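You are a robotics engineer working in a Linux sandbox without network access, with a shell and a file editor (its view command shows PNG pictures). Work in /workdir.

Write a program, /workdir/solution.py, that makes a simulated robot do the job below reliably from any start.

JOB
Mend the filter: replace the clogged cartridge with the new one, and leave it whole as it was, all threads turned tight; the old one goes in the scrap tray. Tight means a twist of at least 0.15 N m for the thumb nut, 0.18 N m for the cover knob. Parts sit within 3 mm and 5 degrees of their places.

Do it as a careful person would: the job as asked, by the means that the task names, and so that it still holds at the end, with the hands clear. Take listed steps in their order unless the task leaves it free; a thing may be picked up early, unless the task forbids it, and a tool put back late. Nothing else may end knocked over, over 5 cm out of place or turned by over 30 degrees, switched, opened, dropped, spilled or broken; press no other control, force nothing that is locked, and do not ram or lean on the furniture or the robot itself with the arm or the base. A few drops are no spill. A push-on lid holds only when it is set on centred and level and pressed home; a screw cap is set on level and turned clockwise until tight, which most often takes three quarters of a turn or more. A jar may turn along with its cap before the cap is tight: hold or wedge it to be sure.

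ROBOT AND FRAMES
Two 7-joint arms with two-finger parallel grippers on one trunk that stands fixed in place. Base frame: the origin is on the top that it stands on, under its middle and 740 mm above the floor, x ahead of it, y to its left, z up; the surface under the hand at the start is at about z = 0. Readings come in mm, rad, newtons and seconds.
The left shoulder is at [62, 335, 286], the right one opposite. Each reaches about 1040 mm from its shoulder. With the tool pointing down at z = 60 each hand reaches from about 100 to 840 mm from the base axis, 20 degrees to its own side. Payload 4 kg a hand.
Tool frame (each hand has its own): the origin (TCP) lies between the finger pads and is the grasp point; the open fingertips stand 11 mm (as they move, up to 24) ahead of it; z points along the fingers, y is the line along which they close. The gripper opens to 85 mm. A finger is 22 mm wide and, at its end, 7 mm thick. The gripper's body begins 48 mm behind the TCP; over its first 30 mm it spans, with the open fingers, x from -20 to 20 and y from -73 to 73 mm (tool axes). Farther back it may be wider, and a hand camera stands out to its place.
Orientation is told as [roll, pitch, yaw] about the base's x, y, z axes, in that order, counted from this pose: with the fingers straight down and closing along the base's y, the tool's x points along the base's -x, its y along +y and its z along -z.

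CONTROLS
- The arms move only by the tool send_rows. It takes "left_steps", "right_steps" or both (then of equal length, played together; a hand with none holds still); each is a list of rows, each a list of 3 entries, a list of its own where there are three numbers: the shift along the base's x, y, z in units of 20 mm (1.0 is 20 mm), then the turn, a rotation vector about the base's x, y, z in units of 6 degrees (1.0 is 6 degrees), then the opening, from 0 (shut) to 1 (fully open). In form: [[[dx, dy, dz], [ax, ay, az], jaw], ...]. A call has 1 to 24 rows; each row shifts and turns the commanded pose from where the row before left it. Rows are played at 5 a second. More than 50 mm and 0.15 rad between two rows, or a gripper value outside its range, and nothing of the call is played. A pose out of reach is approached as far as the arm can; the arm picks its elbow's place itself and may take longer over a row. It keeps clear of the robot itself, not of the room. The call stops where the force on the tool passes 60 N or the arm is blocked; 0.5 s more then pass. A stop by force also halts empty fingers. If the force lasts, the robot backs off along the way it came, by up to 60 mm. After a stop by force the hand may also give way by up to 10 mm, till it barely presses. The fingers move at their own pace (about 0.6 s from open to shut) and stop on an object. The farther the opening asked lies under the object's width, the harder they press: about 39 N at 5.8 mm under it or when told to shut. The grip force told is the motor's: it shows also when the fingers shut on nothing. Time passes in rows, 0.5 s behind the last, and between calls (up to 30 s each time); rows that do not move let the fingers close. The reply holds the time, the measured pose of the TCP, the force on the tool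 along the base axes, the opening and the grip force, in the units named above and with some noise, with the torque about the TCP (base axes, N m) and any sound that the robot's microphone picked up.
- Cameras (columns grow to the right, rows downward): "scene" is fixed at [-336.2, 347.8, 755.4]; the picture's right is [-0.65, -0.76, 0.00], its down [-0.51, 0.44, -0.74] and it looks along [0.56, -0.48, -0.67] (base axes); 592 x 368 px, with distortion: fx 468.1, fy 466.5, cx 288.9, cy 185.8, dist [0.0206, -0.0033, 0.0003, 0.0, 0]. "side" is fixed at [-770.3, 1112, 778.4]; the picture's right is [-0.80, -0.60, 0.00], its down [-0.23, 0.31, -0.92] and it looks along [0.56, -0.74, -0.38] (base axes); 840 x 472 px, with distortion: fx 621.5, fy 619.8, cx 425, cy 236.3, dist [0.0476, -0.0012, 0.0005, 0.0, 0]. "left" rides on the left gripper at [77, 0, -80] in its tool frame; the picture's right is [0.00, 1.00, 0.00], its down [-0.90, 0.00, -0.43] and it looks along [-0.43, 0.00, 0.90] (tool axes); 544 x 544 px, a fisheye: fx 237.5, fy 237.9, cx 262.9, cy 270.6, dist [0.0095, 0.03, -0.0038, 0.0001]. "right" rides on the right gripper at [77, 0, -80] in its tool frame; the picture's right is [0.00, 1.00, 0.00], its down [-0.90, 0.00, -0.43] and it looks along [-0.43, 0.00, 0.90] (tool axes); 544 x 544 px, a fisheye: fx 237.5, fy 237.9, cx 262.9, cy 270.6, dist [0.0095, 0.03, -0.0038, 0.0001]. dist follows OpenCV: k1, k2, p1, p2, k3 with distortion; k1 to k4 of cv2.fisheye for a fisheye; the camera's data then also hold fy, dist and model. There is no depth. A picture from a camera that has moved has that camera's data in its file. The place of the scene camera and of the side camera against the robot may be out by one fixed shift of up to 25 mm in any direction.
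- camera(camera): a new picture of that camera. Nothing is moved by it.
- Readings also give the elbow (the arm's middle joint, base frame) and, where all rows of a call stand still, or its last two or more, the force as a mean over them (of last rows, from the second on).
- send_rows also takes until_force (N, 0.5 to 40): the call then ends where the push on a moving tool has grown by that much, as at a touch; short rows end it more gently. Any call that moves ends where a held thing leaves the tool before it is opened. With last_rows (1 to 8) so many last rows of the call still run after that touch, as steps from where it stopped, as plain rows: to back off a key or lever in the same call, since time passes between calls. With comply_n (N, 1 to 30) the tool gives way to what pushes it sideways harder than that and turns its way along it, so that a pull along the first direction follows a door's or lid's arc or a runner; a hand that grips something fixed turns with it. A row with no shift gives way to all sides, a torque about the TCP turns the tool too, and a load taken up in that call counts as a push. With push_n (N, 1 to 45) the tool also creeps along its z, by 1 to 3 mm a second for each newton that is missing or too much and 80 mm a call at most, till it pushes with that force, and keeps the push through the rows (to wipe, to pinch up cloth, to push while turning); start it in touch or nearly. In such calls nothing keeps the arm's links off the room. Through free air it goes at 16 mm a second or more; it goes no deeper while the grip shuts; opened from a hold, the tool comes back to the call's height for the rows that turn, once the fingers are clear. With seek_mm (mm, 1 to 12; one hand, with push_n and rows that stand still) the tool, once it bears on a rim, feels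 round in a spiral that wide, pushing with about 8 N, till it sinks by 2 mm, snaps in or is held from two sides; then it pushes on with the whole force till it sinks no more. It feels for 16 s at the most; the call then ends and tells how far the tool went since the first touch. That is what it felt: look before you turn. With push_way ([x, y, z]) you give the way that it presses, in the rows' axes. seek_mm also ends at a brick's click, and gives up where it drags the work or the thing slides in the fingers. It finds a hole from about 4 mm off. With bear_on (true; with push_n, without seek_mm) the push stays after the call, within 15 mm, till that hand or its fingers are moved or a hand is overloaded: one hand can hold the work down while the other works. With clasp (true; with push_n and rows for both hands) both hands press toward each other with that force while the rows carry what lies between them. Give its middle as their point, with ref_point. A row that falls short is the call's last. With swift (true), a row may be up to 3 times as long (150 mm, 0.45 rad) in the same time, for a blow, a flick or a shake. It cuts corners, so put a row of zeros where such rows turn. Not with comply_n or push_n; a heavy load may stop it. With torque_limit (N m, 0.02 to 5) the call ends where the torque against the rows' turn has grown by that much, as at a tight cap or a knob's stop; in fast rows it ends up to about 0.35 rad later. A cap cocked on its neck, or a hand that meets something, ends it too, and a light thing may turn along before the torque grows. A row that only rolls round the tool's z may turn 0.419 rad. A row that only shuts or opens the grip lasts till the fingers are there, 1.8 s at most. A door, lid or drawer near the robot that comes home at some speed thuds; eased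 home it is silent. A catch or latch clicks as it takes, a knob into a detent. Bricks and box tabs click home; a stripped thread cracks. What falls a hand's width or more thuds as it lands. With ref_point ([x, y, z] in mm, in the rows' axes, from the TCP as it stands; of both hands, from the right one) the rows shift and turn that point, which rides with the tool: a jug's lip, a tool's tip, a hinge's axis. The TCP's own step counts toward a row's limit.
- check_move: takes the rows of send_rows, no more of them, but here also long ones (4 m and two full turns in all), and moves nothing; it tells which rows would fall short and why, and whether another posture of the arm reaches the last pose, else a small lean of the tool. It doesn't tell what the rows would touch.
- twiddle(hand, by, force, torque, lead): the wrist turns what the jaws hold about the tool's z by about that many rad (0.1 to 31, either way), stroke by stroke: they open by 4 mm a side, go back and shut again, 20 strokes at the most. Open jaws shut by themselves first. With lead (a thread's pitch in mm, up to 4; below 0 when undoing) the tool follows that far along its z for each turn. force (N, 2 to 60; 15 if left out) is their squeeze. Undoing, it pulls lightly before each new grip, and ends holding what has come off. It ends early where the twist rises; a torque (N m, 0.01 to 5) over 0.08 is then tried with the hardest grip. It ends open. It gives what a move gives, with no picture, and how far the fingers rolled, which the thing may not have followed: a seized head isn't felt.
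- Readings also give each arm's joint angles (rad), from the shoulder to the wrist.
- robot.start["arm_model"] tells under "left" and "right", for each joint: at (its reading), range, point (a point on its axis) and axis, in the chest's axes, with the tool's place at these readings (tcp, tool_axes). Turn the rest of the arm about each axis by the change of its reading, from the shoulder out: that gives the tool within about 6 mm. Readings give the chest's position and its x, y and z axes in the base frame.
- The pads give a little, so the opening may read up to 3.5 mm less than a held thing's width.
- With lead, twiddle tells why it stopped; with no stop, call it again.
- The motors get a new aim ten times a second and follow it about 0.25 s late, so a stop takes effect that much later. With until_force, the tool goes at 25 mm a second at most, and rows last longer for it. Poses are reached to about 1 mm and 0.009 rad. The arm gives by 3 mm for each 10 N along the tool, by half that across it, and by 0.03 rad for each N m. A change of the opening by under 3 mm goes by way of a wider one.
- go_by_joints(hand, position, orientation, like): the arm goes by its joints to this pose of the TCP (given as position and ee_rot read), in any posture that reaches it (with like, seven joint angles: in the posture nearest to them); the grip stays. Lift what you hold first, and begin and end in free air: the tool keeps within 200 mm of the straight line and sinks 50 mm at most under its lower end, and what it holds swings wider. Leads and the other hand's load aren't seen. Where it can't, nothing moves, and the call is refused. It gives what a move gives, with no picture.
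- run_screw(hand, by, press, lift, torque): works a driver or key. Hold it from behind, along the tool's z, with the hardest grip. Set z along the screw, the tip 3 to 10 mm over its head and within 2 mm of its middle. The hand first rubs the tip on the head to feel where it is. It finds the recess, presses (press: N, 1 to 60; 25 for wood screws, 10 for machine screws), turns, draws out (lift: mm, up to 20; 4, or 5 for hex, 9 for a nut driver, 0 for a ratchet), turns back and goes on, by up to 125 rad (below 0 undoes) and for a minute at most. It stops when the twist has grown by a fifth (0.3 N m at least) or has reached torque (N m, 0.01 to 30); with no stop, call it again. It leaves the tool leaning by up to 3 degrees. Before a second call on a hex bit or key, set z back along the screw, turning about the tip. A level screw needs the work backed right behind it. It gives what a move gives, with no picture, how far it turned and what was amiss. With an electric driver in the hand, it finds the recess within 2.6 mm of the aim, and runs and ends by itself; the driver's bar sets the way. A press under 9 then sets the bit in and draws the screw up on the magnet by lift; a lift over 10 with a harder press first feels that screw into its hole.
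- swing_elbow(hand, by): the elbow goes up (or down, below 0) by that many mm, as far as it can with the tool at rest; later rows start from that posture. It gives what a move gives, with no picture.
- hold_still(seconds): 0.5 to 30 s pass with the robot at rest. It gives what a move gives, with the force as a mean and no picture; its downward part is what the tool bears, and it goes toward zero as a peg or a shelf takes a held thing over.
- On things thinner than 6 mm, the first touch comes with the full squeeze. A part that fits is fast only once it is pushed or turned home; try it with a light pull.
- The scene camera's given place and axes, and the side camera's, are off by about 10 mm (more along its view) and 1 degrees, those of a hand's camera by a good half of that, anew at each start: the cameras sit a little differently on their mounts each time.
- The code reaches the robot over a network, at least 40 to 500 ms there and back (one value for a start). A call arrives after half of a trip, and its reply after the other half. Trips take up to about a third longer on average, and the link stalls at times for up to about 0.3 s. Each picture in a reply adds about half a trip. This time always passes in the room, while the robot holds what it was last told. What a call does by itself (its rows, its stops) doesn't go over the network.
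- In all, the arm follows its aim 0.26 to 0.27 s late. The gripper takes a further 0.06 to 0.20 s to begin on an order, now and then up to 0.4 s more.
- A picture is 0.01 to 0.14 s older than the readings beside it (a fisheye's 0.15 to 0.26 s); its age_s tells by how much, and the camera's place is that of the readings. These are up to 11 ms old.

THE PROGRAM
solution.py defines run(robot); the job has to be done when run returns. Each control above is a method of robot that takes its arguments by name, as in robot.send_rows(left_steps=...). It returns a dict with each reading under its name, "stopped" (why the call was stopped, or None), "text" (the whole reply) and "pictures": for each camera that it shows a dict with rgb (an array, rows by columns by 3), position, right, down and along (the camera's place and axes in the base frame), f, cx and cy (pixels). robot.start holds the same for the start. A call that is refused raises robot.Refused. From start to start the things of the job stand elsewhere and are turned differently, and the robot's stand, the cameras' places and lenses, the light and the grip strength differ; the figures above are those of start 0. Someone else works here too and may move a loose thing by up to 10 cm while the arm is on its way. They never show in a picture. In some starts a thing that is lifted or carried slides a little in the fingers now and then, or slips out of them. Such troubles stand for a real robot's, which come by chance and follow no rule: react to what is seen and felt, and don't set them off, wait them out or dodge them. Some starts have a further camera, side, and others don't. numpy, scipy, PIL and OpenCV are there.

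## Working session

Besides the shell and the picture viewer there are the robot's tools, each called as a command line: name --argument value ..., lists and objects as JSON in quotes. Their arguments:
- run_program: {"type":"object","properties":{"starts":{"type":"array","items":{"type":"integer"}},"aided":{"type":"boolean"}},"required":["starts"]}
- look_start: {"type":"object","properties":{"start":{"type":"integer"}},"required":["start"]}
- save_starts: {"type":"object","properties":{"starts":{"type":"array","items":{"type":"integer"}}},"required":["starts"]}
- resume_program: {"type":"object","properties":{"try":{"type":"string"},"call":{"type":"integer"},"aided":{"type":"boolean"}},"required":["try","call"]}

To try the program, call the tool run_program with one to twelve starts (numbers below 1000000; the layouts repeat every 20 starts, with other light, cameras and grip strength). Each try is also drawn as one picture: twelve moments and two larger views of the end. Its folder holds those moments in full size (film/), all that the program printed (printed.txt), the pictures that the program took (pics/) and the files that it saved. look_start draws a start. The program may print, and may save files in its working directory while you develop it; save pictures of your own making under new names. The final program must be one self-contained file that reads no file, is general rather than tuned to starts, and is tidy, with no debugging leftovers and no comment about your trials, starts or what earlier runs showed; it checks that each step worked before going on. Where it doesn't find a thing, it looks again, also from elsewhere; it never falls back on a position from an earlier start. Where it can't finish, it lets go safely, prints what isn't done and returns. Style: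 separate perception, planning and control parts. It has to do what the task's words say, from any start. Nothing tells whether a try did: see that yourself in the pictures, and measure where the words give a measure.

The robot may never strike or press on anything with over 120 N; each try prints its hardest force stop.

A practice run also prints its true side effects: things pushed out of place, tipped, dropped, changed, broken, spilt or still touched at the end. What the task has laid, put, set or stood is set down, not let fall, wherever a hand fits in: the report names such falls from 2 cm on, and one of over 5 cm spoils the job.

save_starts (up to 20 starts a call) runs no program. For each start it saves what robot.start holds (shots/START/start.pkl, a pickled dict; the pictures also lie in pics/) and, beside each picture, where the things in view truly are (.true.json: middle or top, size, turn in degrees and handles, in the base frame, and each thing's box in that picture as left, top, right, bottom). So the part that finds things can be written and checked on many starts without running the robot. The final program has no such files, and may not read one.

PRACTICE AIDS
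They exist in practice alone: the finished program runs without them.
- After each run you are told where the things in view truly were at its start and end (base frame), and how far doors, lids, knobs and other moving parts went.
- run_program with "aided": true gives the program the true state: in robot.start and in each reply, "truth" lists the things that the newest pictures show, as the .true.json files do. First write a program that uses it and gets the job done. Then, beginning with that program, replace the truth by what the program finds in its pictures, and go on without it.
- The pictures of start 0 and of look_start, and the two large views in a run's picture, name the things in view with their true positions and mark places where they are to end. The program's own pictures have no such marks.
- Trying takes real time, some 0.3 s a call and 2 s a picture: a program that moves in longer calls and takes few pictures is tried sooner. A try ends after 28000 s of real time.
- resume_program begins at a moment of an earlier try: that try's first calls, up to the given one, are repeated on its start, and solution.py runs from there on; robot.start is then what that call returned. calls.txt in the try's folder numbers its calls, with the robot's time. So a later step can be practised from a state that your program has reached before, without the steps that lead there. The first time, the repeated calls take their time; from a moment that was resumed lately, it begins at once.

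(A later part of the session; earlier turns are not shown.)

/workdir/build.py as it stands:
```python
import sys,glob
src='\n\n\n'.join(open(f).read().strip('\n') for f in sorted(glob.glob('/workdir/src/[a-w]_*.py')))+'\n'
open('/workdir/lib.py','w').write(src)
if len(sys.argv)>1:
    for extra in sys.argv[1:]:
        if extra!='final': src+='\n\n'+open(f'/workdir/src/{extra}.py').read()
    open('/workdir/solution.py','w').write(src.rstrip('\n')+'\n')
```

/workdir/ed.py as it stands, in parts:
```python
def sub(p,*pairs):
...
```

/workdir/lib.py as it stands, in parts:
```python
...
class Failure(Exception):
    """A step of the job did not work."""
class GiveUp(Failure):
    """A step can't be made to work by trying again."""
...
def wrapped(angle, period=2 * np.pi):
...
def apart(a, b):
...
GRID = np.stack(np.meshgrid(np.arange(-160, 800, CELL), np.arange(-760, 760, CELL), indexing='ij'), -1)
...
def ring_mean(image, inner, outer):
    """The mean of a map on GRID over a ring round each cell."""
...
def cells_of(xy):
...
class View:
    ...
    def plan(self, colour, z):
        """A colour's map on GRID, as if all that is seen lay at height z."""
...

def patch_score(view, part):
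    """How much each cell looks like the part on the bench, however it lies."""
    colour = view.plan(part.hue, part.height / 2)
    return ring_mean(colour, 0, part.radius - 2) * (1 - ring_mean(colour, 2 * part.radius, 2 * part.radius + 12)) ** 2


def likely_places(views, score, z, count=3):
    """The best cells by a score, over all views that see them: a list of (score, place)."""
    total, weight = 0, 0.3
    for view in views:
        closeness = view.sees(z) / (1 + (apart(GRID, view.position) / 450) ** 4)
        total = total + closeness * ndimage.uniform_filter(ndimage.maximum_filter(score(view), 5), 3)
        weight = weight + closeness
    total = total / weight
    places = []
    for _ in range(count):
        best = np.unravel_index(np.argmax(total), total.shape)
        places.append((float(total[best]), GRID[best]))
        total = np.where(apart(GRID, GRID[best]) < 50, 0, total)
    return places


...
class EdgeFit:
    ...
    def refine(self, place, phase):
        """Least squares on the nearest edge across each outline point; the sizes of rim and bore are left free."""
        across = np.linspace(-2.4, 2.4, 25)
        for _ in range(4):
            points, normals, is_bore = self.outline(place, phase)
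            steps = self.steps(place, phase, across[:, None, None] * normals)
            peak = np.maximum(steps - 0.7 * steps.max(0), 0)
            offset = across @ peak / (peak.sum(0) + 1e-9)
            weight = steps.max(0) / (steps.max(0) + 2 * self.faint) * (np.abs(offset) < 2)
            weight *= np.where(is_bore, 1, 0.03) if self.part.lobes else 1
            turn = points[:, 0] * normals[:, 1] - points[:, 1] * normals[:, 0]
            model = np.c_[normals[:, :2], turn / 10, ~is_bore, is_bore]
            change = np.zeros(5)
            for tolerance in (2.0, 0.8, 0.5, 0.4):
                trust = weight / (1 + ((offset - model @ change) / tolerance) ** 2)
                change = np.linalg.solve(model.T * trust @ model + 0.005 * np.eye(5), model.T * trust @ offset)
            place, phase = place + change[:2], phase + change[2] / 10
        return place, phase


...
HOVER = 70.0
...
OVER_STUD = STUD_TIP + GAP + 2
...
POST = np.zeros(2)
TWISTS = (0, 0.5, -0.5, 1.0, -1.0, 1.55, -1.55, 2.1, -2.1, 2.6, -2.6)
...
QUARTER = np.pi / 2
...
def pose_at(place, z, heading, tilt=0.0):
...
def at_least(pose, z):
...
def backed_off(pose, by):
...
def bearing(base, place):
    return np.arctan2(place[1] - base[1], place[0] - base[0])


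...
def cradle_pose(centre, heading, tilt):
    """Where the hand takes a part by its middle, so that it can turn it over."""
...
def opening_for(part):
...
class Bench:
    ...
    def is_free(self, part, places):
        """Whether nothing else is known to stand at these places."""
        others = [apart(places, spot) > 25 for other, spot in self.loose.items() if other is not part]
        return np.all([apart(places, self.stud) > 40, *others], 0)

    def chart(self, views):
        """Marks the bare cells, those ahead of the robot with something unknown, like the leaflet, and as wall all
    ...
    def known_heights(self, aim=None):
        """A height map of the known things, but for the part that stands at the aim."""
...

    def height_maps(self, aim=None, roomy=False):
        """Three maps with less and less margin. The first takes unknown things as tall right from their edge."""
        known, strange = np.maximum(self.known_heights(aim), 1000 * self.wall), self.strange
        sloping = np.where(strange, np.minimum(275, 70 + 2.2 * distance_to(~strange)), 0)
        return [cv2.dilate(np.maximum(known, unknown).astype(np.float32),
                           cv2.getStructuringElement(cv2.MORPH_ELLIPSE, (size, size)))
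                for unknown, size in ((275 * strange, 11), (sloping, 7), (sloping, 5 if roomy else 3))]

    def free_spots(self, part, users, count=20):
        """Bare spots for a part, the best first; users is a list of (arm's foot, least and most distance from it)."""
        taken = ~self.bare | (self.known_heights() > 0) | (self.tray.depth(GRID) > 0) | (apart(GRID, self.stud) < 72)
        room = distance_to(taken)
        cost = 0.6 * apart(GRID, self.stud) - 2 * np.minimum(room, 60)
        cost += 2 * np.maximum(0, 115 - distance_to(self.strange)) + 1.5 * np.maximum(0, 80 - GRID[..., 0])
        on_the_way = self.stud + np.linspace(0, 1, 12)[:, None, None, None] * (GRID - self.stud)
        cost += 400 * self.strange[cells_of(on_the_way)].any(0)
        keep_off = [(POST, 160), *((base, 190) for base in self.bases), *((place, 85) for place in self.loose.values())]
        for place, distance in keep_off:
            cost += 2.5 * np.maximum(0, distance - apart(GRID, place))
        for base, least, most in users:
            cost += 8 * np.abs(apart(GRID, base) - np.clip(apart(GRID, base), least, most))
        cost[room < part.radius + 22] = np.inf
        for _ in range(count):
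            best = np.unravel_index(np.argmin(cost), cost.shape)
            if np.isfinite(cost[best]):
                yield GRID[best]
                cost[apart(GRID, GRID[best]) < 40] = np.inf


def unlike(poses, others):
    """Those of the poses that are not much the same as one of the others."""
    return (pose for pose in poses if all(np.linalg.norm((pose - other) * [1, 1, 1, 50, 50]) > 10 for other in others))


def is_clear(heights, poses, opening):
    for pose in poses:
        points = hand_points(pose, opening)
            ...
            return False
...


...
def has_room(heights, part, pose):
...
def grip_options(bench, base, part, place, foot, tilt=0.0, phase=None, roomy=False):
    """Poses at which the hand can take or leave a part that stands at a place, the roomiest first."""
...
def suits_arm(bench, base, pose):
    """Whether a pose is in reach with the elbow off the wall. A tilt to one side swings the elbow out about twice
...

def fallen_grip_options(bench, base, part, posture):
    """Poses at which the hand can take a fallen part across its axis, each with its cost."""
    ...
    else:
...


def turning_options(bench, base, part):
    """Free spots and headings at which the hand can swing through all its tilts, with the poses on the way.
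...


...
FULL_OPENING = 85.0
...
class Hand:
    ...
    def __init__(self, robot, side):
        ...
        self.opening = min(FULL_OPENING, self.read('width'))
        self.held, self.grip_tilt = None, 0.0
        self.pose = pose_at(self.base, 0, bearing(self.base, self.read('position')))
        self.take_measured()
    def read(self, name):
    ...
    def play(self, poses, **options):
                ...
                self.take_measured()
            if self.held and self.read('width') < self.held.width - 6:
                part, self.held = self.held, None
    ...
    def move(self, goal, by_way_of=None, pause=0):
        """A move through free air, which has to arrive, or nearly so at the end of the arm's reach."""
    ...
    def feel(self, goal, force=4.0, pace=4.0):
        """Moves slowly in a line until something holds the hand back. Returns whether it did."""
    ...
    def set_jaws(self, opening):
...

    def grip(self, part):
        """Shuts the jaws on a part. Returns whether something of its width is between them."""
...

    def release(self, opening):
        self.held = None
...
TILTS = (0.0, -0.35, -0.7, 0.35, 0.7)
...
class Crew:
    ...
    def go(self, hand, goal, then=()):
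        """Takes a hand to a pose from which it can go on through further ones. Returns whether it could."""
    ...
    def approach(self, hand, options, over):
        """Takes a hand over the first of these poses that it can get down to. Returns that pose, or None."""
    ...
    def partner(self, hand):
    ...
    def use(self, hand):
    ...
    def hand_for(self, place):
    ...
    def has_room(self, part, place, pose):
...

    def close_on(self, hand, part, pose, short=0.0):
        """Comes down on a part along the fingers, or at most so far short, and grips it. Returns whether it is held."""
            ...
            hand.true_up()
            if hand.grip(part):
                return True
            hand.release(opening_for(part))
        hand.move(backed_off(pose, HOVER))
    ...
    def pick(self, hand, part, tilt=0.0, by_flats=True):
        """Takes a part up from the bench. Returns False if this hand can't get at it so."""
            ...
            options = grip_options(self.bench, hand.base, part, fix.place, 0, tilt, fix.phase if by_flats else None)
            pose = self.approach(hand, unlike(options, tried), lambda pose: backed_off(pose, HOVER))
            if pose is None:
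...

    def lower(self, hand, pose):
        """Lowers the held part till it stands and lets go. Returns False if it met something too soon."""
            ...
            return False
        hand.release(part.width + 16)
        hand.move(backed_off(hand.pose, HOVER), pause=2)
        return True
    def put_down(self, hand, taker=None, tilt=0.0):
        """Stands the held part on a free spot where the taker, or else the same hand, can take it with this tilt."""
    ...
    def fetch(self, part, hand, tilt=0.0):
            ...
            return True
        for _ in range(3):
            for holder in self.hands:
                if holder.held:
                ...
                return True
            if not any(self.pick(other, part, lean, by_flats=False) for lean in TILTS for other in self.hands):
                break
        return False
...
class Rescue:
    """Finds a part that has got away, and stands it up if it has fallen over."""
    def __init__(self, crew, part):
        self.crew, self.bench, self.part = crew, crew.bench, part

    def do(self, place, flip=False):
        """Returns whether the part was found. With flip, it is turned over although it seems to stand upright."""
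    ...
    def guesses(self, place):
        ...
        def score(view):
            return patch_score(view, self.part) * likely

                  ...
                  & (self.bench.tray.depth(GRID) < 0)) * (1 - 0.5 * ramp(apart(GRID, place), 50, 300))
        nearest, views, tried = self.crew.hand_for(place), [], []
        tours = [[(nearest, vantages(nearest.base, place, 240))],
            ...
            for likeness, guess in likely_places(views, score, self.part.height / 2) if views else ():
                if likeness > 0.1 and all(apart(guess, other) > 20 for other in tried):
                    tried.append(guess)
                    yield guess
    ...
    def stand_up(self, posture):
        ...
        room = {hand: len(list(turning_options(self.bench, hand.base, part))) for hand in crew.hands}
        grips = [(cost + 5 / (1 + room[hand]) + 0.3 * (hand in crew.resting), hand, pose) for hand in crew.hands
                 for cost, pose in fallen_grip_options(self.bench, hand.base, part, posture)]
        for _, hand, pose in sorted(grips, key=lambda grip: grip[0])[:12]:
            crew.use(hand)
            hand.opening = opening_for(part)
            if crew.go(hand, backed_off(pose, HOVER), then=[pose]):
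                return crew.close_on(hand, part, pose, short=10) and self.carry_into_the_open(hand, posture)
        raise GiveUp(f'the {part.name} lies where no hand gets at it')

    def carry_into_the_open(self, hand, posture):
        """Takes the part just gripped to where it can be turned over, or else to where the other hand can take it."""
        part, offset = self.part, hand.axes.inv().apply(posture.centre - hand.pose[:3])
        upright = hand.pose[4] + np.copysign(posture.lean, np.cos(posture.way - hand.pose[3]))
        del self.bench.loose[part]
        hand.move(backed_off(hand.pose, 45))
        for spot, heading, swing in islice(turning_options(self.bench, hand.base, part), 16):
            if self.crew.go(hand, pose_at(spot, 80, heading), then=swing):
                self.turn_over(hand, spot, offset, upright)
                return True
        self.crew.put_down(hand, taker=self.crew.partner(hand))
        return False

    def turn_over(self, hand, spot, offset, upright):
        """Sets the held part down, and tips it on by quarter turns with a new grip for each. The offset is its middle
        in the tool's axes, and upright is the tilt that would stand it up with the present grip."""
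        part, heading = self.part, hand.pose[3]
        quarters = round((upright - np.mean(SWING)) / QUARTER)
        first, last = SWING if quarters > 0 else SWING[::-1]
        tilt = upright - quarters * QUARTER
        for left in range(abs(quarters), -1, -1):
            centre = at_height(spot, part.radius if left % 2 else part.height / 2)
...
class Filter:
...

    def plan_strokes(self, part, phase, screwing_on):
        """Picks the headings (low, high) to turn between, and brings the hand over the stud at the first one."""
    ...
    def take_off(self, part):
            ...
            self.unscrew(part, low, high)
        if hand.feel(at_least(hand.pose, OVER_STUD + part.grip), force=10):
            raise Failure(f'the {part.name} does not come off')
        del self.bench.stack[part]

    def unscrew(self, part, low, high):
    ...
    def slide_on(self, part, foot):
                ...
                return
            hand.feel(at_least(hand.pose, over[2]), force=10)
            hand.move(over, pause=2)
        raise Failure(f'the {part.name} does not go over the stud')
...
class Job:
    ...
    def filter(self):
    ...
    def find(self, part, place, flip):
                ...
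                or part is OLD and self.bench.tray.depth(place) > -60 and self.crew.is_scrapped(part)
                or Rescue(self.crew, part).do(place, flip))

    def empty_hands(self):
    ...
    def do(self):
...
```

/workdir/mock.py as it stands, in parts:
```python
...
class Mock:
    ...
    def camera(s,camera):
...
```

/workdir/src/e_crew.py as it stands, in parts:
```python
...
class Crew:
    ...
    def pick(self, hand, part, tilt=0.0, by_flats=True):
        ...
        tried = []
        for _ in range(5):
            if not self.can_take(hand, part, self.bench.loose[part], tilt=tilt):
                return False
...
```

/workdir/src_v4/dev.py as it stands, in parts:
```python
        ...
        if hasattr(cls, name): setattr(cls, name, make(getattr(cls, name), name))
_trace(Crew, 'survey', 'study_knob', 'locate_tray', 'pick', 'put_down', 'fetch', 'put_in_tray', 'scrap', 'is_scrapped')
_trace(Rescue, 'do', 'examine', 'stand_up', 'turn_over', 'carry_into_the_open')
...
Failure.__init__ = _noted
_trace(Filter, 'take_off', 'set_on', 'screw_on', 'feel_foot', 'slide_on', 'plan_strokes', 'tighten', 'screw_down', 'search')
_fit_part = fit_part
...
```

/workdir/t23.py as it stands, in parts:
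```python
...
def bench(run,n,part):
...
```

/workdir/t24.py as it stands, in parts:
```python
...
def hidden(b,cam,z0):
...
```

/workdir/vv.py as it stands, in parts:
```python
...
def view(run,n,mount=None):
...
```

```bash
cd /workdir && cp -r src src_v5 && python3 - <<'E'
from ed import sub
sub('b_perception.py',
(('''def patch_score(view, part):''','''def likely_places'''),
'''def patch_score(view, part, hidden):
    """How much each cell looks like the part on the bench, however it lies; known things show at the hidden ones."""
    colour = view.plan(part.hue, part.height / 2)
    middle = ring_mean(colour * ~hidden if part.hue == 'grey' else colour, 0, part.radius - 2)
    return middle * (1 - ring_mean(colour * ~hidden, 2 * part.radius, 2 * part.radius + 12)) ** 2


'''))
sub('c_planning.py',
('''    return np.arctan2(place[1] - base[1], place[0] - base[0])''','''    return np.arctan2(place[..., 1] - base[1], place[..., 0] - base[0])'''),
('''        others = [apart(places, spot) > 25 for other, spot in self.loose.items() if other is not part]
        return np.all([apart(places, self.stud) > 40, *others], 0)
''','''        others = [apart(places, spot) > 25 for other, spot in self.loose.items() if other is not part]
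        feet = [apart(places, foot) > 55 for foot in (POST, *self.bases)]
        return np.all([apart(places, self.stud) > 40, *others, *feet], 0)
'''),
('''    def height_maps(self''','''    def hidden(self, camera, level):
        """The cells at this level that are in line with a known thing, as seen from the camera."""
        heights = self.known_heights()
        return np.any([heights[cells_of(camera[:2] + (GRID - camera[:2]) * (camera[2] - z) / (camera[2] - level))] > z
                       for z in np.arange(2, camera[2] - 40, 12)], 0)

    def height_maps(self'''),
('''        for base, least, most in users:
''','''        for end in (self.tray.centre, *self.loose.values()):
            angle = np.abs(wrapped(bearing(self.stud, GRID) - bearing(self.stud, end)))
            cost += 2 * np.maximum(0, 55 - angle * np.minimum(apart(GRID, self.stud), apart(end, self.stud)))
        for base, least, most in users:
'''),
('''        """Bare spots for a part, the best first; users is a list of (arm's foot, least and most distance from it)."""''',
 '''        """Bare spots for a part, the best first: near the filter, roomy, and so that nothing is carried over another
        part. The users are a list of (arm's foot, least and most distance from it)."""'''),
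(('''def fallen_grip_options(''','''def turning_options'''),
'''def is_endwise(posture, pose):
    """Whether the jaws close on the ends of a part that lies so."""
    return abs(np.sin(posture.lean) * np.sin(posture.way - pose[3])) > 0.7


def fallen_grip_options(bench, base, part, posture):
    """Poses at which the hand can take a fallen part, each with its cost: across its axis, or else by its ends.
    At a pinch the fingers are left to feel whether they fit in beside it."""
    centre, way = posture.centre, bearing(base, posture.centre)
    if np.sin(posture.lean) > 0.1:
        twists = [(wrapped(posture.way + end + skew - way), cost) for end in (0, np.pi)
                  for skew, cost in ((0, 0), (0.35, 1), (-0.35, 1), (QUARTER, 1.3))]
    else:
        twists = product(TWISTS, [0])
    felt_out = (apart(GRID, centre) < 45) & (apart(GRID, bench.stud) > 22) & ~bench.wall
    maps = bench.height_maps(aim=centre)
    maps += [np.where(felt_out, 0, heights) for heights in maps]
    for (twist, cost), tilt in product(twists, (0.0, -0.35, 0.35, -0.65, 0.65)):
        pose = cradle_pose(centre, way + twist, tilt)
        tightness = next((rank for rank, heights in enumerate(maps) if has_room(heights, part, pose)), None)
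        if tightness is not None and suits_arm(bench, base, pose):
            yield tightness + cost + 1.5 * abs(tilt) + 0.2 * abs(twist), pose


'''),
(('''def unlike(poses, others):''','''def is_clear'''),
'''def is_untried(tried, pose):
    return all(np.linalg.norm((pose - other) * [1, 1, 1, 50, 50]) > 10 for other in tried)


'''))
sub('d_control.py',
("        self.held, self.grip_tilt = None, 0.0\n","        self.held, self.grip_tilt, self.grip_width = None, 0.0, 0.0\n"),
("self.read('width') < self.held.width - 6:","self.read('width') < self.grip_width - 6:"),
(('''    def grip(self, part):''','''    def release'''),
'''    def grip(self, part, endwise=False):
        """Shuts the jaws on a part. Returns whether something of its size is between them."""
        self.set_jaws(part.width - part.squeeze)
        self.grip_tilt, self.grip_width = self.pose[4], part.height if endwise else part.width
        self.held = part if -4 < self.read('width') - self.grip_width < 6 else None
        return self.held is not None

'''))
sub('e_crew.py',
("def close_on(self, hand, part, pose, short=0.0):","def close_on(self, hand, part, pose, short=0.0, endwise=False):"),
("            if hand.grip(part):\n                return True\n            hand.release(opening_for(part))","            if hand.grip(part, endwise):\n                return True\n            hand.release(opening_for(part))"),
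("self.approach(hand, unlike(options, tried), lambda","self.approach(hand, filter(partial(is_untried, tried), options), lambda"),
('''    def lower(self, hand, pose):''','''    def pick_anyhow(self, part):
        """Takes a part up with any hand and tilt. Returns that hand, or None."""
        return next((hand for tilt in TILTS for hand in self.hands if self.pick(hand, part, tilt, False)), None)

    def make_room(self, part):
        """Moves another part away that stands close by this one. Returns whether it did."""
        loose = self.bench.loose
        neighbours = [other for other in loose if other is not part and apart(loose[other], loose[part]) < 80]
        hand = next(filter(None, map(self.pick_anyhow, neighbours)), None)
        if hand:
            self.put_down(hand)
        return hand is not None

    def lower(self, hand, pose):'''),
("        hand.release(part.width + 16)\n        hand.move(backed_off(hand.pose, HOVER), pause=2)","        hand.release(hand.grip_width + 16)\n        hand.move(backed_off(hand.pose, HOVER), pause=2)"),
('''            if not any(self.pick(other, part, lean, by_flats=False) for lean in TILTS for other in self.hands):
''','''            if not (self.pick_anyhow(part) or self.make_room(part)):
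'''),
("        for _ in range(3):\n            for holder in self.hands:","        for _ in range(4):\n            for holder in self.hands:"),
("        self.crew, self.bench, self.part = crew, crew.bench, part\n","        self.crew, self.bench, self.part = crew, crew.bench, part\n        self.tried = []\n"),
("            return patch_score(view, self.part) * likely","            return patch_score(view, self.part, self.bench.hidden(view.position, self.part.height / 2)) * likely"),
("nearest, views, tried = self.crew.hand_for(place), [], []","nearest, views, given = self.crew.hand_for(place), [], []"),
("for other in tried):\n                    tried.append(guess)","for other in given):\n                    given.append(guess)"),
(('''        grips = [(cost + 5''','''    def turn_over'''),
'''        grips = [(cost + 5 / (1 + room[hand]) + 0.3 * (hand in crew.resting), hand, pose) for hand in crew.hands
                 for cost, pose in fallen_grip_options(self.bench, hand.base, part, posture)
                 if is_untried(self.tried, pose)]
        for _, hand, pose in sorted(grips, key=lambda grip: grip[0])[:16]:
            crew.use(hand)
            hand.opening = opening_for(part)
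            if crew.go(hand, backed_off(pose, HOVER), then=[pose]):
                if crew.close_on(hand, part, pose, short=10, endwise=is_endwise(posture, pose)):
                    return self.carry_into_the_open(hand, posture)
                self.tried.append(pose)
                return False
        if not crew.make_room(part):
            raise GiveUp(f'the {part.name} lies where no hand gets at it')
        return False

    def carry_into_the_open(self, hand, posture):
        """Takes the part just gripped to where it can be turned over, or else to where it can be gripped better."""
        part, offset = self.part, hand.axes.inv().apply(posture.centre - hand.pose[:3])
        upright = hand.pose[4] + np.copysign(posture.lean, np.cos(posture.way - hand.pose[3]))
        endwise = is_endwise(posture, hand.pose)
        del self.bench.loose[part]
        hand.move(backed_off(hand.pose, 45))
        for spot, heading, swing in islice(turning_options(self.bench, hand.base, part), 0 if endwise else 16):
            if self.crew.go(hand, pose_at(spot, 80, heading), then=swing):
                self.turn_over(hand, spot, offset, upright)
                return True
        self.crew.put_down(hand, taker=hand if endwise else self.crew.partner(hand))
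        return False

'''))
sub('f_job.py',
('''    def plan_strokes(''','''    def feel_for(self, part):
        """Feels for a missing part that may hang askew on the stud, and lays it aside. Returns whether it was there."""
        crew, hand = self.crew, self.hand
        crew.use(hand)
        for pose in islice(grip_options(self.bench, hand.base, part, self.bench.stud, part.seat + 8), 0, 9, 3):
            hand.opening = FULL_OPENING
            if crew.go(hand, at_least(pose, OVER_STUD + part.grip), then=[pose]) and crew.close_on(hand, part, pose):
                self.lift_off(part)
                crew.put_down(hand)
                return True
        return False

    def plan_strokes('''),
('''        if hand.feel(at_least(hand.pose, OVER_STUD + part.grip), force=10):
            raise Failure(f'the {part.name} does not come off')
        del self.bench.stack[part]
''','''        self.lift_off(part)
        del self.bench.stack[part]

    def lift_off(self, part):
        if self.hand.feel(at_least(self.hand.pose, OVER_STUD + part.grip), force=10):
            raise Failure(f'the {part.name} does not come off')
'''),
('''            hand.feel(at_least(hand.pose, over[2]), force=10)
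''','''            self.lift_off(part)
'''),
('''            hand.feel(at_least(hand.pose, OVER_STUD + part.grip), force=10)
            hand.move(self.pose(part, OVER_STUD, high), pause=2)''','''            self.lift_off(part)
            hand.move(self.pose(part, OVER_STUD, high), pause=2)'''),
('''                or Rescue(self.crew, part).do(place, flip))''','''                or Rescue(self.crew, part).do(place, flip)
                or self.filter.feel_for(part))'''))
sub('dev.py',("'screw_down', 'search')","'screw_down', 'search', 'feel_for')"),("'scrap', 'is_scrapped')","'scrap', 'is_scrapped', 'make_room')"))
E
python3 build.py dev && awk 'length > 120 {print FILENAME": "FNR": "length}' src/[a-f]_*.py; grep -n "bearing(" lib.py | grep -v "hand.base\|(base, " | head -20
```

```text
src/e_crew.py: 203: 121
699:            angle = np.abs(wrapped(bearing(self.stud, GRID) - bearing(self.stud, end)))
860:        self.pose = pose_at(self.base, 0, bearing(self.base, self.read('position')))
992:        like = [spin * bearing(self.base, goal), -0.15, 0.0, 1.7, 0.0, 1.6, 0.0]
```

```bash
cd /workdir && python3 - <<'E'
from ed import sub
sub('e_crew.py',
('''            pose = self.approach(hand, filter(partial(is_untried, tried), options), lambda pose: backed_off(pose, HOVER))
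''','''            pose = self.approach(hand, filter(partial(is_untried, tried), options), partial(backed_off, by=HOVER))
'''),
("        for _ in range(5):\n            posture = next(","        for _ in range(7):\n            posture = next("))
E
python3 build.py dev && OMP_NUM_THREADS=1 python3 mock.py $(seq 20 39) | cut -c1-170; rm -f v/loose*.pkl; FREE=1 N=10 OMP_NUM_THREADS=1 python3 t22.py
```

```text
20 ok [] t=816 calls=425 pics=36 maxz=125 high=8 cpu=20 l:cover k@320,-72 l:cover@248,-188 l:thumb n@248,48 r:clogged@134,161
21 ok [] t=814 calls=422 pics=36 maxz=125 high=9 cpu=18 r:cover k@188,168 r:cover@188,84 r:thumb n@272,112 l:clogged@373,387
22 ok [] t=824 calls=432 pics=39 maxz=210 high=13 cpu=20 r:cover k@112,128 r:cover@368,140 r:thumb n@240,0 r:clogged@160,28 r:clogged@282,383
23 ok [] t=788 calls=413 pics=36 maxz=125 high=6 cpu=17 l:cover k@240,-92 l:cover@352,-152 l:thumb n@324,-68 l:clogged@137,-2
24 ok [] t=797 calls=413 pics=36 maxz=125 high=10 cpu=17 r:cover k@196,156 r:cover@208,52 r:thumb n@240,-64 l:clogged@391,473
25 ok [] t=794 calls=416 pics=36 maxz=125 high=8 cpu=16 l:cover k@320,-72 l:cover@200,-200 l:thumb n@172,60 l:clogged@261,150
26 ok [] t=815 calls=417 pics=36 maxz=125 high=14 cpu=18 r:cover k@188,168 r:cover@140,96 r:thumb n@188,256 l:clogged@509,373
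27 ok [] t=821 calls=428 pics=39 maxz=125 high=8 cpu=20 r:cover k@224,40 r:cover@344,112 r:thumb n@100,132 r:clogged@362,274 r:new car@151,69
28 ok [] t=835 calls=435 pics=39 maxz=174 high=12 cpu=18 r:cover k@320,28 r:cover@248,-88 r:thumb n@152,156 r:clogged@251,268 l:new car@281,125
29 ok [] t=836 calls=436 pics=39 maxz=178 high=10 cpu=19 r:cover k@232,36 r:cover@192,-40 r:thumb n@224,228 r:clogged@210,371 l:new car@248,120
30 ok [] t=793 calls=415 pics=36 maxz=125 high=11 cpu=16 r:cover k@188,-48 r:cover@280,-12 r:thumb n@268,192 r:clogged@192,317
31 ok [] t=813 calls=422 pics=36 maxz=125 high=8 cpu=17 r:cover k@312,112 r:cover@152,164 r:thumb n@256,44 l:clogged@444,461
32 ok [] t=791 calls=415 pics=36 maxz=125 high=9 cpu=18 l:cover k@320,-156 l:cover@248,-52 l:thumb n@80,-140 l:clogged@188,78
33 ok [] t=811 calls=420 pics=36 maxz=125 high=10 cpu=17 r:cover k@204,148 r:cover@116,148 r:thumb n@160,72 l:clogged@336,453
34 ok [] t=828 calls=436 pics=39 maxz=125 high=10 cpu=21 r:cover k@128,148 r:cover@172,-32 r:thumb n@204,204 r:clogged@296,310 l:new car@260,-48
35 ok [] t=835 calls=436 pics=39 maxz=125 high=9 cpu=21 r:cover k@296,112 r:cover@212,132 r:thumb n@372,156 l:clogged@379,433 r:new car@124,149
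36 ok [] t=799 calls=414 pics=36 maxz=125 high=9 cpu=20 l:cover k@144,-128 l:cover@256,-68 l:thumb n@64,-148 l:clogged@151,50
37 ok [] t=813 calls=426 pics=36 maxz=125 high=9 cpu=19 r:cover k@196,140 r:cover@180,248 r:thumb n@120,104 l:clogged@412,478
38 ok [] t=808 calls=420 pics=36 maxz=125 high=11 cpu=19 l:cover k@268,-176 l:cover@268,36 l:thumb n@80,-140 r:clogged@197,160
39 ok [] t=803 calls=417 pics=36 maxz=125 high=7 cpu=20 r:cover k@188,168 r:cover@164,76 r:thumb n@320,132 l:clogged@418,328
800 Counter({'direct': 676, 'relay': 120, 'none': 4}) Counter({' nut': 3, 'idge': 1})
none [(21, ' nut', 212), (21, ' nut', 75), (29, ' nut', 71), (33, 'idge', 66)]
tight [((0.0, 'leaflet'), 24, ' nut'), ((0.0, 'leaflet'), 24, ' nut'), ((0.0, 'leaflet'), 24, 'over'), ((0.0, 'plate'), 22, ' nut'), ((0.0, 'plate'), 38, 'knob'), ((0.2, 'base330'), 27, 'idge'), ((1.2, 'cover'), 21, ' nut'), ((1.2, 'plate'), 26, 'knob'), ((1.5, 'plate'), 26, 'knob'), ((2.2, 'base330'), 21, 'knob'), ((2.3, 'base330'), 26, ' nut'), ((2.4, 'plate'), 33, 'knob'), ((2.9, 'base-330'), 38, 'idge'), ((3.0, 'post'), 36, 'knob'), ((3.1, 'leaflet'), 24, ' nut'), ((3.7, 'plate'), 29, ' nut')]
```

View /workdir/v/a.png

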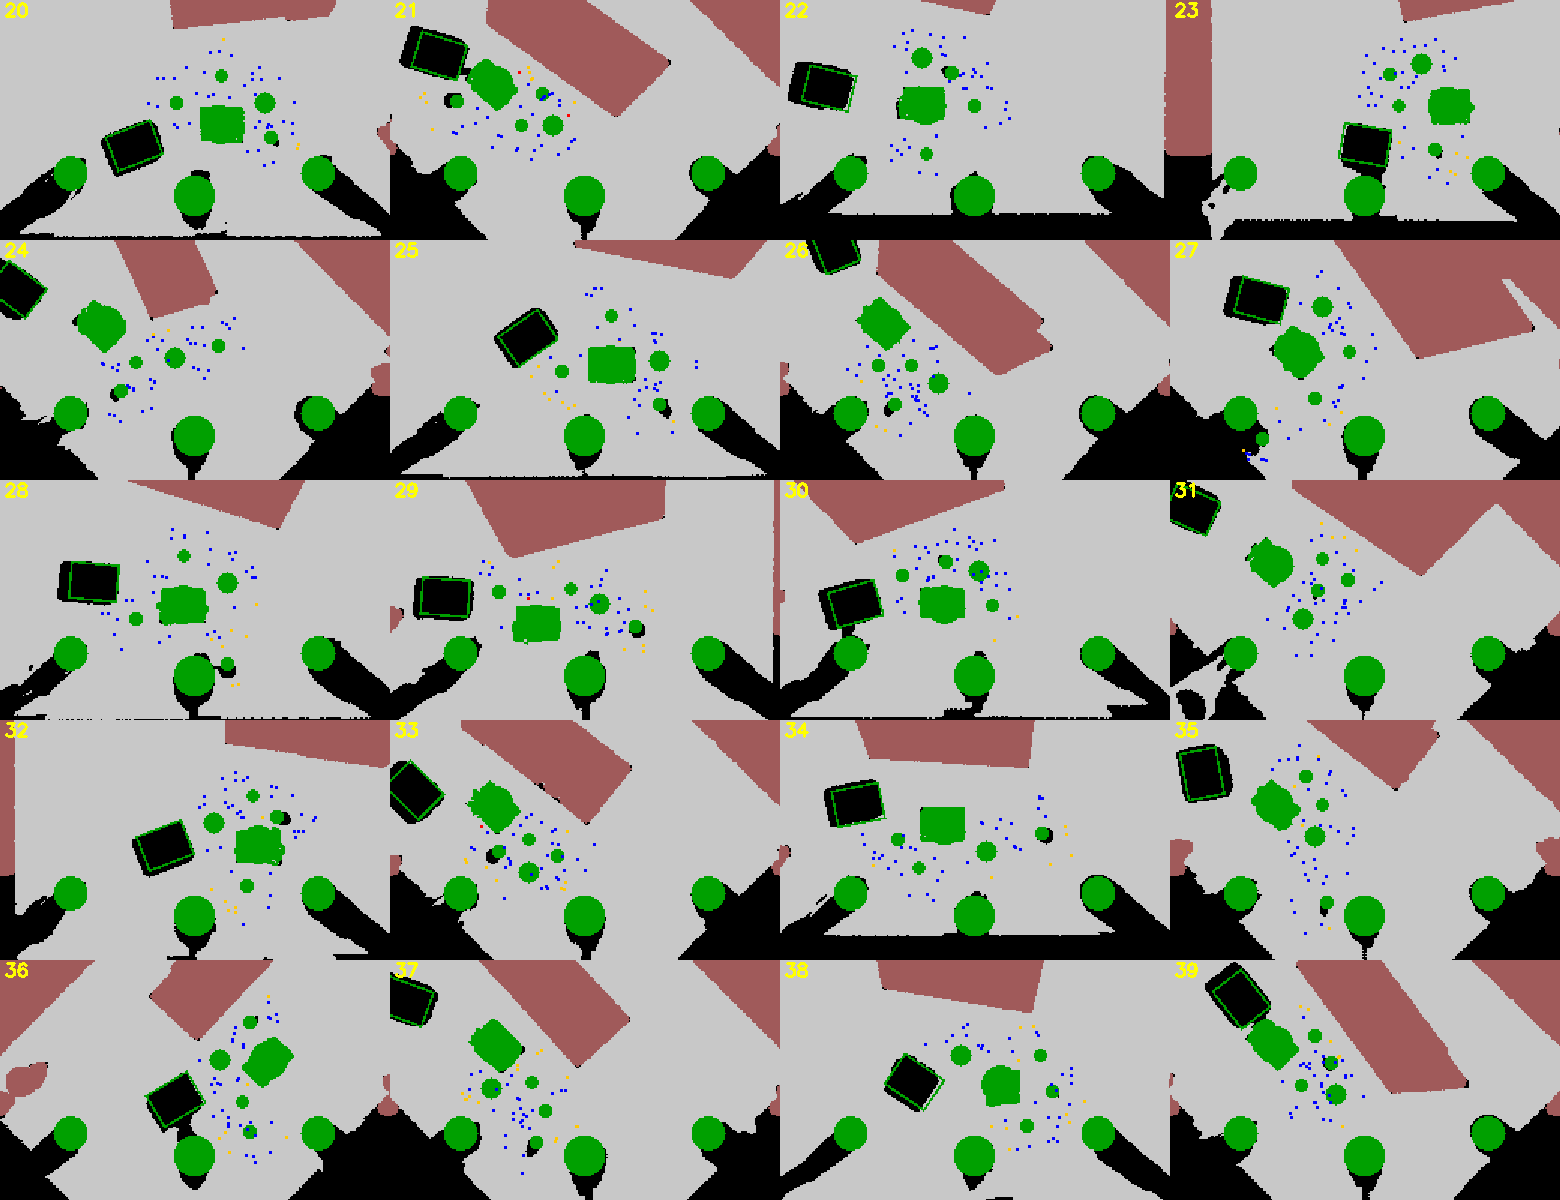

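```bash
cd /workdir && python3 build.py dev x3
```

```text
(no output)
```

run_program --starts '[92,93,96,98,104,105,106,107,108,109,110,111]' --aided true

```text
start 92: the program ran to its end; ended at 1427 s after 623 calls; force stops 0; side effects: none; picture: runs/029_start92/film.png
truly, at the start (base frame, mm): new cartridge middle [267.0, -226.0, 16.0], turned 36.0 degrees; filter cover middle [190.0, -170.0, 67.0], turned -90.0 degrees; thumb nut middle [190.0, -170.0, 80.0], turned -90.0 degrees; cover knob middle [190.0, -170.0, 108.0], turned -90.0 degrees; clogged cartridge middle [190.0, -170.0, 58.0], turned -90.0 degrees; vac scrap top [188.0, 78.0, 4.0], turned -69.0 degrees; filter leaflet middle [529.0, -306.0, 133.0], turned -98.0 degrees
truly, at the end (base frame, mm): new cartridge middle [190.0, -171.0, 58.0], turned 14.0 degrees; filter cover middle [190.0, -171.0, 67.0], turned -118.0 degrees; thumb nut middle [190.0, -170.0, 80.0], turned -140.0 degrees; cover knob middle [190.0, -170.0, 108.0], turned 97.0 degrees; clogged cartridge middle [187.0, 78.0, 20.0], turned -21.0 degrees; vac scrap top [188.0, 78.0, 4.0], turned -69.0 degrees
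returned at t=1426 calls=623 pics=61 cpu=129; 140:the cover knob was lost; 174:the cover knob was lost; 220:the cover knob was lost; 348:the thumb nut was lost

start 93: the program ran to its end; ended at 399 s after 214 calls; force stops 0; side effects: none; picture: runs/029_start93/film.png
truly, at the start (base frame, mm): new cartridge middle [172.0, 233.0, 16.0], turned 28.0 degrees; filter cover middle [297.0, 240.0, 67.0], turned -135.0 degrees; thumb nut middle [297.0, 240.0, 80.0], turned -135.0 degrees; cover knob middle [297.0, 240.0, 108.0], turned -135.0 degrees; clogged cartridge middle [297.0, 240.0, 58.0], turned -135.0 degrees; vac scrap top [336.0, 453.0, 4.0], turned -135.0 degrees; filter leaflet middle [454.0, 100.0, 133.0], turned -128.0 degrees; scrap tray middle [336.0, 453.0, 18.0], turned -135.0 degrees
truly, at the end (base frame, mm): new cartridge middle [172.0, 233.0, 16.0], turned 28.0 degrees; filter cover middle [189.0, 503.0, 26.0], turned 29.0 degrees; thumb nut middle [297.0, 240.0, 80.0], turned -135.0 degrees; cover knob middle [222.0, 153.0, 11.0], turned -6.0 degrees; clogged cartridge middle [297.0, 240.0, 58.0], turned -135.0 degrees; vac scrap top [337.0, 454.0, 4.0], turned -135.0 degrees
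Stopped, since the cover lies where no hand gets at it. Not done: take off the cover, take off the thumb nut, scrap the clogged cartridge, put on the new cartridge, put on the thumb nut, put on the cover, put on the cover knob.
returned at t=399 calls=214 pics=28 cpu=51; 152:the cover was lost; 183:the cover was lost; 208:the cover lies where no hand gets at it

start 96: the program ran to its end; ended at 1880 s after 819 calls; force stops 0; side effects: none; picture: runs/029_start96/film.png
truly, at the start (base frame, mm): new cartridge middle [358.0, -156.0, 16.0], turned -94.0 degrees; filter cover middle [255.0, -198.0, 67.0], turned -45.0 degrees; thumb nut middle [255.0, -198.0, 80.0], turned -45.0 degrees; cover knob middle [255.0, -198.0, 108.0], turned -45.0 degrees; clogged cartridge middle [255.0, -198.0, 58.0], turned -45.0 degrees; vac scrap top [151.0, 50.0, 4.0], turned -59.0 degrees; filter leaflet middle [523.0, -93.0, 133.0], turned -44.0 degrees
truly, at the end (base frame, mm): new cartridge middle [255.0, -198.0, 58.0], turned -146.0 degrees; filter cover middle [254.0, -199.0, 67.0], turned -131.0 degrees; thumb nut middle [255.0, -198.0, 80.0], turned -158.0 degrees; cover knob middle [255.0, -198.0, 108.0], turned 172.0 degrees; clogged cartridge middle [170.0, 28.0, 20.0], turned -70.0 degrees; vac scrap top [151.0, 50.0, 4.0], turned -59.0 degrees; thread sealant tin middle [223.0, 421.0, 38.0], turned -31.0 degrees
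returned at t=1880 calls=819 pics=89 cpu=174; 221:the thumb nut was lost; 253:the clogged cartridge was lost; 282:the new cartridge was lost; 335:the thumb nut was lost; 550:the thumb nut does not come to bear on the filter

start 98: the program ran to its end; ended at 402 s after 280 calls; force stops 0; side effects: vac knob on the floor; picture: runs/029_start98/film.png
truly, at the start (base frame, mm): new cartridge middle [178.0, -211.0, 16.0], turned -22.0 degrees; filter cover middle [190.0, -70.0, 67.0], turned -90.0 degrees; thumb nut middle [190.0, -70.0, 80.0], turned -90.0 degrees; cover knob middle [190.0, -70.0, 108.0], turned -90.0 degrees; clogged cartridge middle [190.0, -70.0, 58.0], turned -90.0 degrees; vac scrap top [198.0, 160.0, 4.0], turned -124.0 degrees; filter leaflet middle [506.0, 32.0, 133.0], turned -99.0 degrees
truly, at the end (base frame, mm): new cartridge middle [178.0, -211.0, 16.0], turned -22.0 degrees; filter cover middle [190.0, -70.0, 67.0], turned -90.0 degrees; thumb nut middle [190.0, -70.0, 80.0], turned -90.0 degrees; cover knob middle [115.0, -752.0, -725.0], turned 37.0 degrees; clogged cartridge middle [190.0, -70.0, 58.0], turned -90.0 degrees; vac scrap top [198.0, 160.0, 4.0], turned -124.0 degrees; scrap tray middle [198.0, 160.0, 18.0], turned -124.0 degrees
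Stopped, since the cover knob is nowhere to be found. Not done: take off the cover knob, take off the cover, take off the thumb nut, scrap the clogged cartridge, put on the new cartridge, put on the thumb nut, put on the cover, put on the cover knob.
returned at t=402 calls=280 pics=34 cpu=33; 133:the cover knob was lost; 275:the cover knob is nowhere to be found

start 104: the program ran to its end; ended at 1197 s after 636 calls; force stops 0; side effects: none; picture: runs/029_start104/film.png
truly, at the start (base frame, mm): new cartridge middle [124.0, 190.0, 16.0], turned 108.0 degrees; filter cover middle [297.0, 240.0, 67.0], turned -135.0 degrees; thumb nut middle [297.0, 240.0, 80.0], turned -135.0 degrees; cover knob middle [297.0, 240.0, 108.0], turned -135.0 degrees; clogged cartridge middle [297.0, 240.0, 58.0], turned -135.0 degrees; vac scrap top [391.0, 473.0, 4.0], turned -127.0 degrees; filter leaflet middle [539.0, 102.0, 133.0], turned -155.0 degrees; scrap tray middle [391.0, 473.0, 18.0], turned -127.0 degrees
truly, at the end (base frame, mm): new cartridge middle [298.0, 241.0, 58.0], turned 132.0 degrees; filter cover middle [297.0, 240.0, 67.0], turned -128.0 degrees; thumb nut middle [297.0, 240.0, 80.0], turned -146.0 degrees; cover knob middle [297.0, 240.0, 108.0], turned 124.0 degrees; clogged cartridge middle [391.0, 474.0, 20.0], turned -18.0 degrees; vac scrap top [391.0, 473.0, 4.0], turned -127.0 degrees
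returned at t=1197 calls=636 pics=64 cpu=68; 136:the cover knob was lost; 251:the clogged cartridge was lost; 301:the new cartridge was lost; 331:the cover knob was lost

start 105: the program ran to its end; ended at 1397 s after 629 calls; force stops 0; side effects: none; picture: runs/029_start105/film.png
truly, at the start (base frame, mm): new cartridge middle [81.0, -201.0, 16.0], turned 129.0 degrees; filter cover middle [190.0, -70.0, 67.0], turned -90.0 degrees; thumb nut middle [190.0, -70.0, 80.0], turned -90.0 degrees; cover knob middle [190.0, -70.0, 108.0], turned -90.0 degrees; clogged cartridge middle [190.0, -70.0, 58.0], turned -90.0 degrees; vac scrap top [261.0, 150.0, 4.0], turned -55.0 degrees; filter leaflet middle [551.0, -196.0, 133.0], turned -101.0 degrees; scrap tray middle [261.0, 150.0, 18.0], turned -55.0 degrees
truly, at the end (base frame, mm): new cartridge middle [190.0, -71.0, 58.0], turned 87.0 degrees; filter cover middle [190.0, -70.0, 67.0], turned -90.0 degrees; thumb nut middle [190.0, -70.0, 80.0], turned 136.0 degrees; cover knob middle [190.0, -70.0, 108.0], turned -83.0 degrees; clogged cartridge middle [259.0, 151.0, 20.0], turned 100.0 degrees; vac scrap top [261.0, 150.0, 4.0], turned -55.0 degrees; scrap tray middle [261.0, 150.0, 18.0], turned -55.0 degrees
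returned at t=1397 calls=629 pics=62 cpu=96; 138:the cover knob was lost; 241:the thumb nut was lost; 273:the clogged cartridge was lost; 328:the clogged cartridge was lost

start 106: the program ran to its end; ended at 690 s after 375 calls; force stops 0; side effects: vac nut on the floor; picture: runs/029_start106/film.png
truly, at the start (base frame, mm): new cartridge middle [77.0, 215.0, 16.0], turned -95.0 degrees; filter cover middle [297.0, 240.0, 67.0], turned -135.0 degrees; thumb nut middle [297.0, 240.0, 80.0], turned -135.0 degrees; cover knob middle [297.0, 240.0, 108.0], turned -135.0 degrees; clogged cartridge middle [297.0, 240.0, 58.0], turned -135.0 degrees; vac scrap top [509.0, 373.0, 4.0], turned -158.0 degrees; filter leaflet middle [367.0, 36.0, 133.0], turned -130.0 degrees; scrap tray middle [509.0, 373.0, 18.0], turned -158.0 degrees
truly, at the end (base frame, mm): new cartridge middle [296.0, 241.0, 58.0], turned 4.0 degrees; filter cover middle [148.0, 111.0, 31.0], turned -152.0 degrees; thumb nut middle [-86.0, -334.0, -734.0], turned -20.0 degrees; cover knob middle [200.0, 181.0, 11.0], turned 0.0 degrees; clogged cartridge middle [481.0, 347.0, 20.0], turned 171.0 degrees; vac scrap top [509.0, 373.0, 4.0], turned -158.0 degrees
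Stopped, since the thumb nut is nowhere to be found. Not done: put on the thumb nut, put on the cover, put on the cover knob.
returned at t=690 calls=375 pics=43 cpu=39; 134:the cover knob was lost; 231:the thumb nut was lost; 266:the clogged cartridge was lost; 312:the thumb nut was lost; 369:the thumb nut is nowhere to be found

start 107: the program ran to its end; ended at 1124 s after 605 calls; force stops 0; side effects: none; picture: runs/029_start107/film.png
truly, at the start (base frame, mm): new cartridge middle [-4.0, 267.0, 16.0], turned 165.0 degrees; filter cover middle [226.0, 170.0, 67.0], turned -135.0 degrees; thumb nut middle [226.0, 170.0, 80.0], turned -135.0 degrees; cover knob middle [226.0, 170.0, 108.0], turned -135.0 degrees; clogged cartridge middle [226.0, 170.0, 58.0], turned -135.0 degrees; vac scrap top [362.0, 274.0, 4.0], turned -105.0 degrees; filter leaflet middle [435.0, -104.0, 133.0], turned -145.0 degrees; scrap tray middle [362.0, 274.0, 18.0], turned -105.0 degrees
truly, at the end (base frame, mm): new cartridge middle [226.0, 169.0, 58.0], turned 55.0 degrees; filter cover middle [226.0, 170.0, 67.0], turned -135.0 degrees; thumb nut middle [226.0, 170.0, 80.0], turned -139.0 degrees; cover knob middle [226.0, 170.0, 108.0], turned -168.0 degrees; clogged cartridge middle [363.0, 273.0, 20.0], turned 169.0 degrees; vac scrap top [362.0, 274.0, 4.0], turned -105.0 degrees; filter leaflet middle [435.0, -104.0, 133.0], turned -145.0 degrees
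returned at t=1124 calls=605 pics=60 cpu=50; 140:the cover knob was lost; 288:the new cartridge was lost; 348:the new cartridge was lost; 505:the cover knob was lost

start 108: the program ran to its end; ended at 935 s after 1704 calls; force stops 0; side effects: none; picture: runs/029_start108/film.png
truly, at the start (base frame, mm): new cartridge middle [32.0, -86.0, 16.0], turned 107.0 degrees; filter cover middle [190.0, 30.0, 67.0], turned -90.0 degrees; thumb nut middle [190.0, 30.0, 80.0], turned -90.0 degrees; cover knob middle [190.0, 30.0, 108.0], turned -90.0 degrees; clogged cartridge middle [190.0, 30.0, 58.0], turned -90.0 degrees; vac scrap top [251.0, 268.0, 4.0], turned -95.0 degrees; filter leaflet middle [545.0, -45.0, 133.0], turned -108.0 degrees; thread sealant tin middle [605.0, 490.0, 38.0], turned -76.0 degrees; scrap tray middle [251.0, 268.0, 18.0], turned -95.0 degrees
truly, at the end (base frame, mm): new cartridge middle [32.0, -86.0, 16.0], turned 107.0 degrees; filter cover middle [296.0, -48.0, 31.0], turned -110.0 degrees; thumb nut middle [187.0, 135.0, 6.0], turned 110.0 degrees; cover knob middle [301.0, 56.0, 11.0], turned 13.0 degrees; clogged cartridge middle [229.0, 121.0, 16.0], turned -121.0 degrees; vac scrap top [251.0, 268.0, 4.0], turned -95.0 degrees
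Stopped, since the clogged cartridge was lost. Not done: scrap the clogged cartridge, put on the new cartridge, put on the thumb nut, put on the cover, put on the cover knob.
returned at t=934 calls=1704 pics=63 cpu=133; 143:the cover knob was lost; 222:the cover knob was lost; 326:the thumb nut was lost; 358:the clogged cartridge was lost; 543:the clogged cartridge was lost; 735:the clogged cartridge was lost

start 109: the program ran to its end; ended at 1494 s after 766 calls; force stops 0; side effects: none; picture: runs/029_start109/film.png
truly, at the start (base frame, mm): new cartridge middle [131.0, -133.0, 16.0], turned -48.0 degrees; filter cover middle [140.0, 130.0, 67.0], turned -90.0 degrees; thumb nut middle [140.0, 130.0, 80.0], turned -90.0 degrees; cover knob middle [140.0, 130.0, 108.0], turned -90.0 degrees; clogged cartridge middle [140.0, 130.0, 58.0], turned -90.0 degrees; vac scrap top [210.0, 371.0, 4.0], turned -94.0 degrees; filter leaflet middle [462.0, 24.0, 133.0], turned -75.0 degrees; thread sealant tin middle [555.0, 590.0, 38.0], turned -76.0 degrees; scrap tray middle [210.0, 371.0, 18.0], turned -94.0 degrees
truly, at the end (base frame, mm): new cartridge middle [140.0, 131.0, 58.0], turned -14.0 degrees; filter cover middle [140.0, 130.0, 67.0], turned -90.0 degrees; thumb nut middle [140.0, 130.0, 80.0], turned -162.0 degrees; cover knob middle [140.0, 130.0, 108.0], turned -166.0 degrees; clogged cartridge middle [210.0, 370.0, 20.0], turned -148.0 degrees; vac scrap top [210.0, 371.0, 4.0], turned -94.0 degrees
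returned at t=1494 calls=766 pics=64 cpu=92; 136:the cover knob was lost; 165:the cover knob was lost; 214:the left hand did not get where it was sent (out of reach); 418:the thumb nut was lost; 519:the thumb nut was lost

start 110: the program ran to its end; ended at 1163 s after 651 calls; force stops 0; side effects: none; picture: runs/029_start110/film.png
truly, at the start (base frame, mm): new cartridge middle [299.0, 73.0, 16.0], turned 175.0 degrees; filter cover middle [190.0, 80.0, 67.0], turned -90.0 degrees; thumb nut middle [190.0, 80.0, 80.0], turned -90.0 degrees; cover knob middle [190.0, 80.0, 108.0], turned -90.0 degrees; clogged cartridge middle [190.0, 80.0, 58.0], turned -90.0 degrees; vac scrap top [192.0, 317.0, 4.0], turned -74.0 degrees; filter leaflet middle [506.0, 145.0, 133.0], turned -70.0 degrees; thread sealant tin middle [605.0, 540.0, 38.0], turned -76.0 degrees; scrap tray middle [192.0, 317.0, 18.0], turned -74.0 degrees
truly, at the end (base frame, mm): new cartridge middle [190.0, 80.0, 58.0], turned -172.0 degrees; filter cover middle [190.0, 79.0, 67.0], turned 145.0 degrees; thumb nut middle [190.0, 80.0, 80.0], turned 130.0 degrees; cover knob middle [-72.0, -421.0, 14.0], turned 135.0 degrees; clogged cartridge middle [193.0, 315.0, 20.0], turned -142.0 degrees; vac scrap top [192.0, 317.0, 4.0], turned -74.0 degrees
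Stopped, since the cover knob is nowhere to be found. Not done: put on the cover knob.
returned at t=1163 calls=651 pics=82 cpu=115; 373:the cover was lost; 402:the right hand did not get where it was sent (dropped); 403:the cover was lost; 494:the cover knob was lost; 523:the cover knob was lost; 646:the cover knob is nowhere to be found

start 111: the program ran to its end; ended at 1457 s after 701 calls; force stops 0; side effects: none; picture: runs/029_start111/film.png
truly, at the start (base frame, mm): new cartridge middle [222.0, 115.0, 16.0], turned -136.0 degrees; filter cover middle [297.0, 240.0, 67.0], turned -135.0 degrees; thumb nut middle [297.0, 240.0, 80.0], turned -135.0 degrees; cover knob middle [297.0, 240.0, 108.0], turned -135.0 degrees; clogged cartridge middle [297.0, 240.0, 58.0], turned -135.0 degrees; vac scrap top [444.0, 461.0, 4.0], turned -114.0 degrees; filter leaflet middle [459.0, -34.0, 133.0], turned -124.0 degrees; scrap tray middle [444.0, 461.0, 18.0], turned -114.0 degrees
truly, at the end (base frame, mm): new cartridge middle [296.0, 241.0, 58.0], turned -111.0 degrees; filter cover middle [297.0, 241.0, 67.0], turned -136.0 degrees; thumb nut middle [297.0, 240.0, 80.0], turned -142.0 degrees; cover knob middle [297.0, 240.0, 108.0], turned -17.0 degrees; clogged cartridge middle [445.0, 459.0, 20.0], turned -124.0 degrees; vac scrap top [444.0, 461.0, 4.0], turned -114.0 degrees
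returned at t=1456 calls=701 pics=58 cpu=79; 384:the cover knob was lost; 423:the cover knob was lost
```

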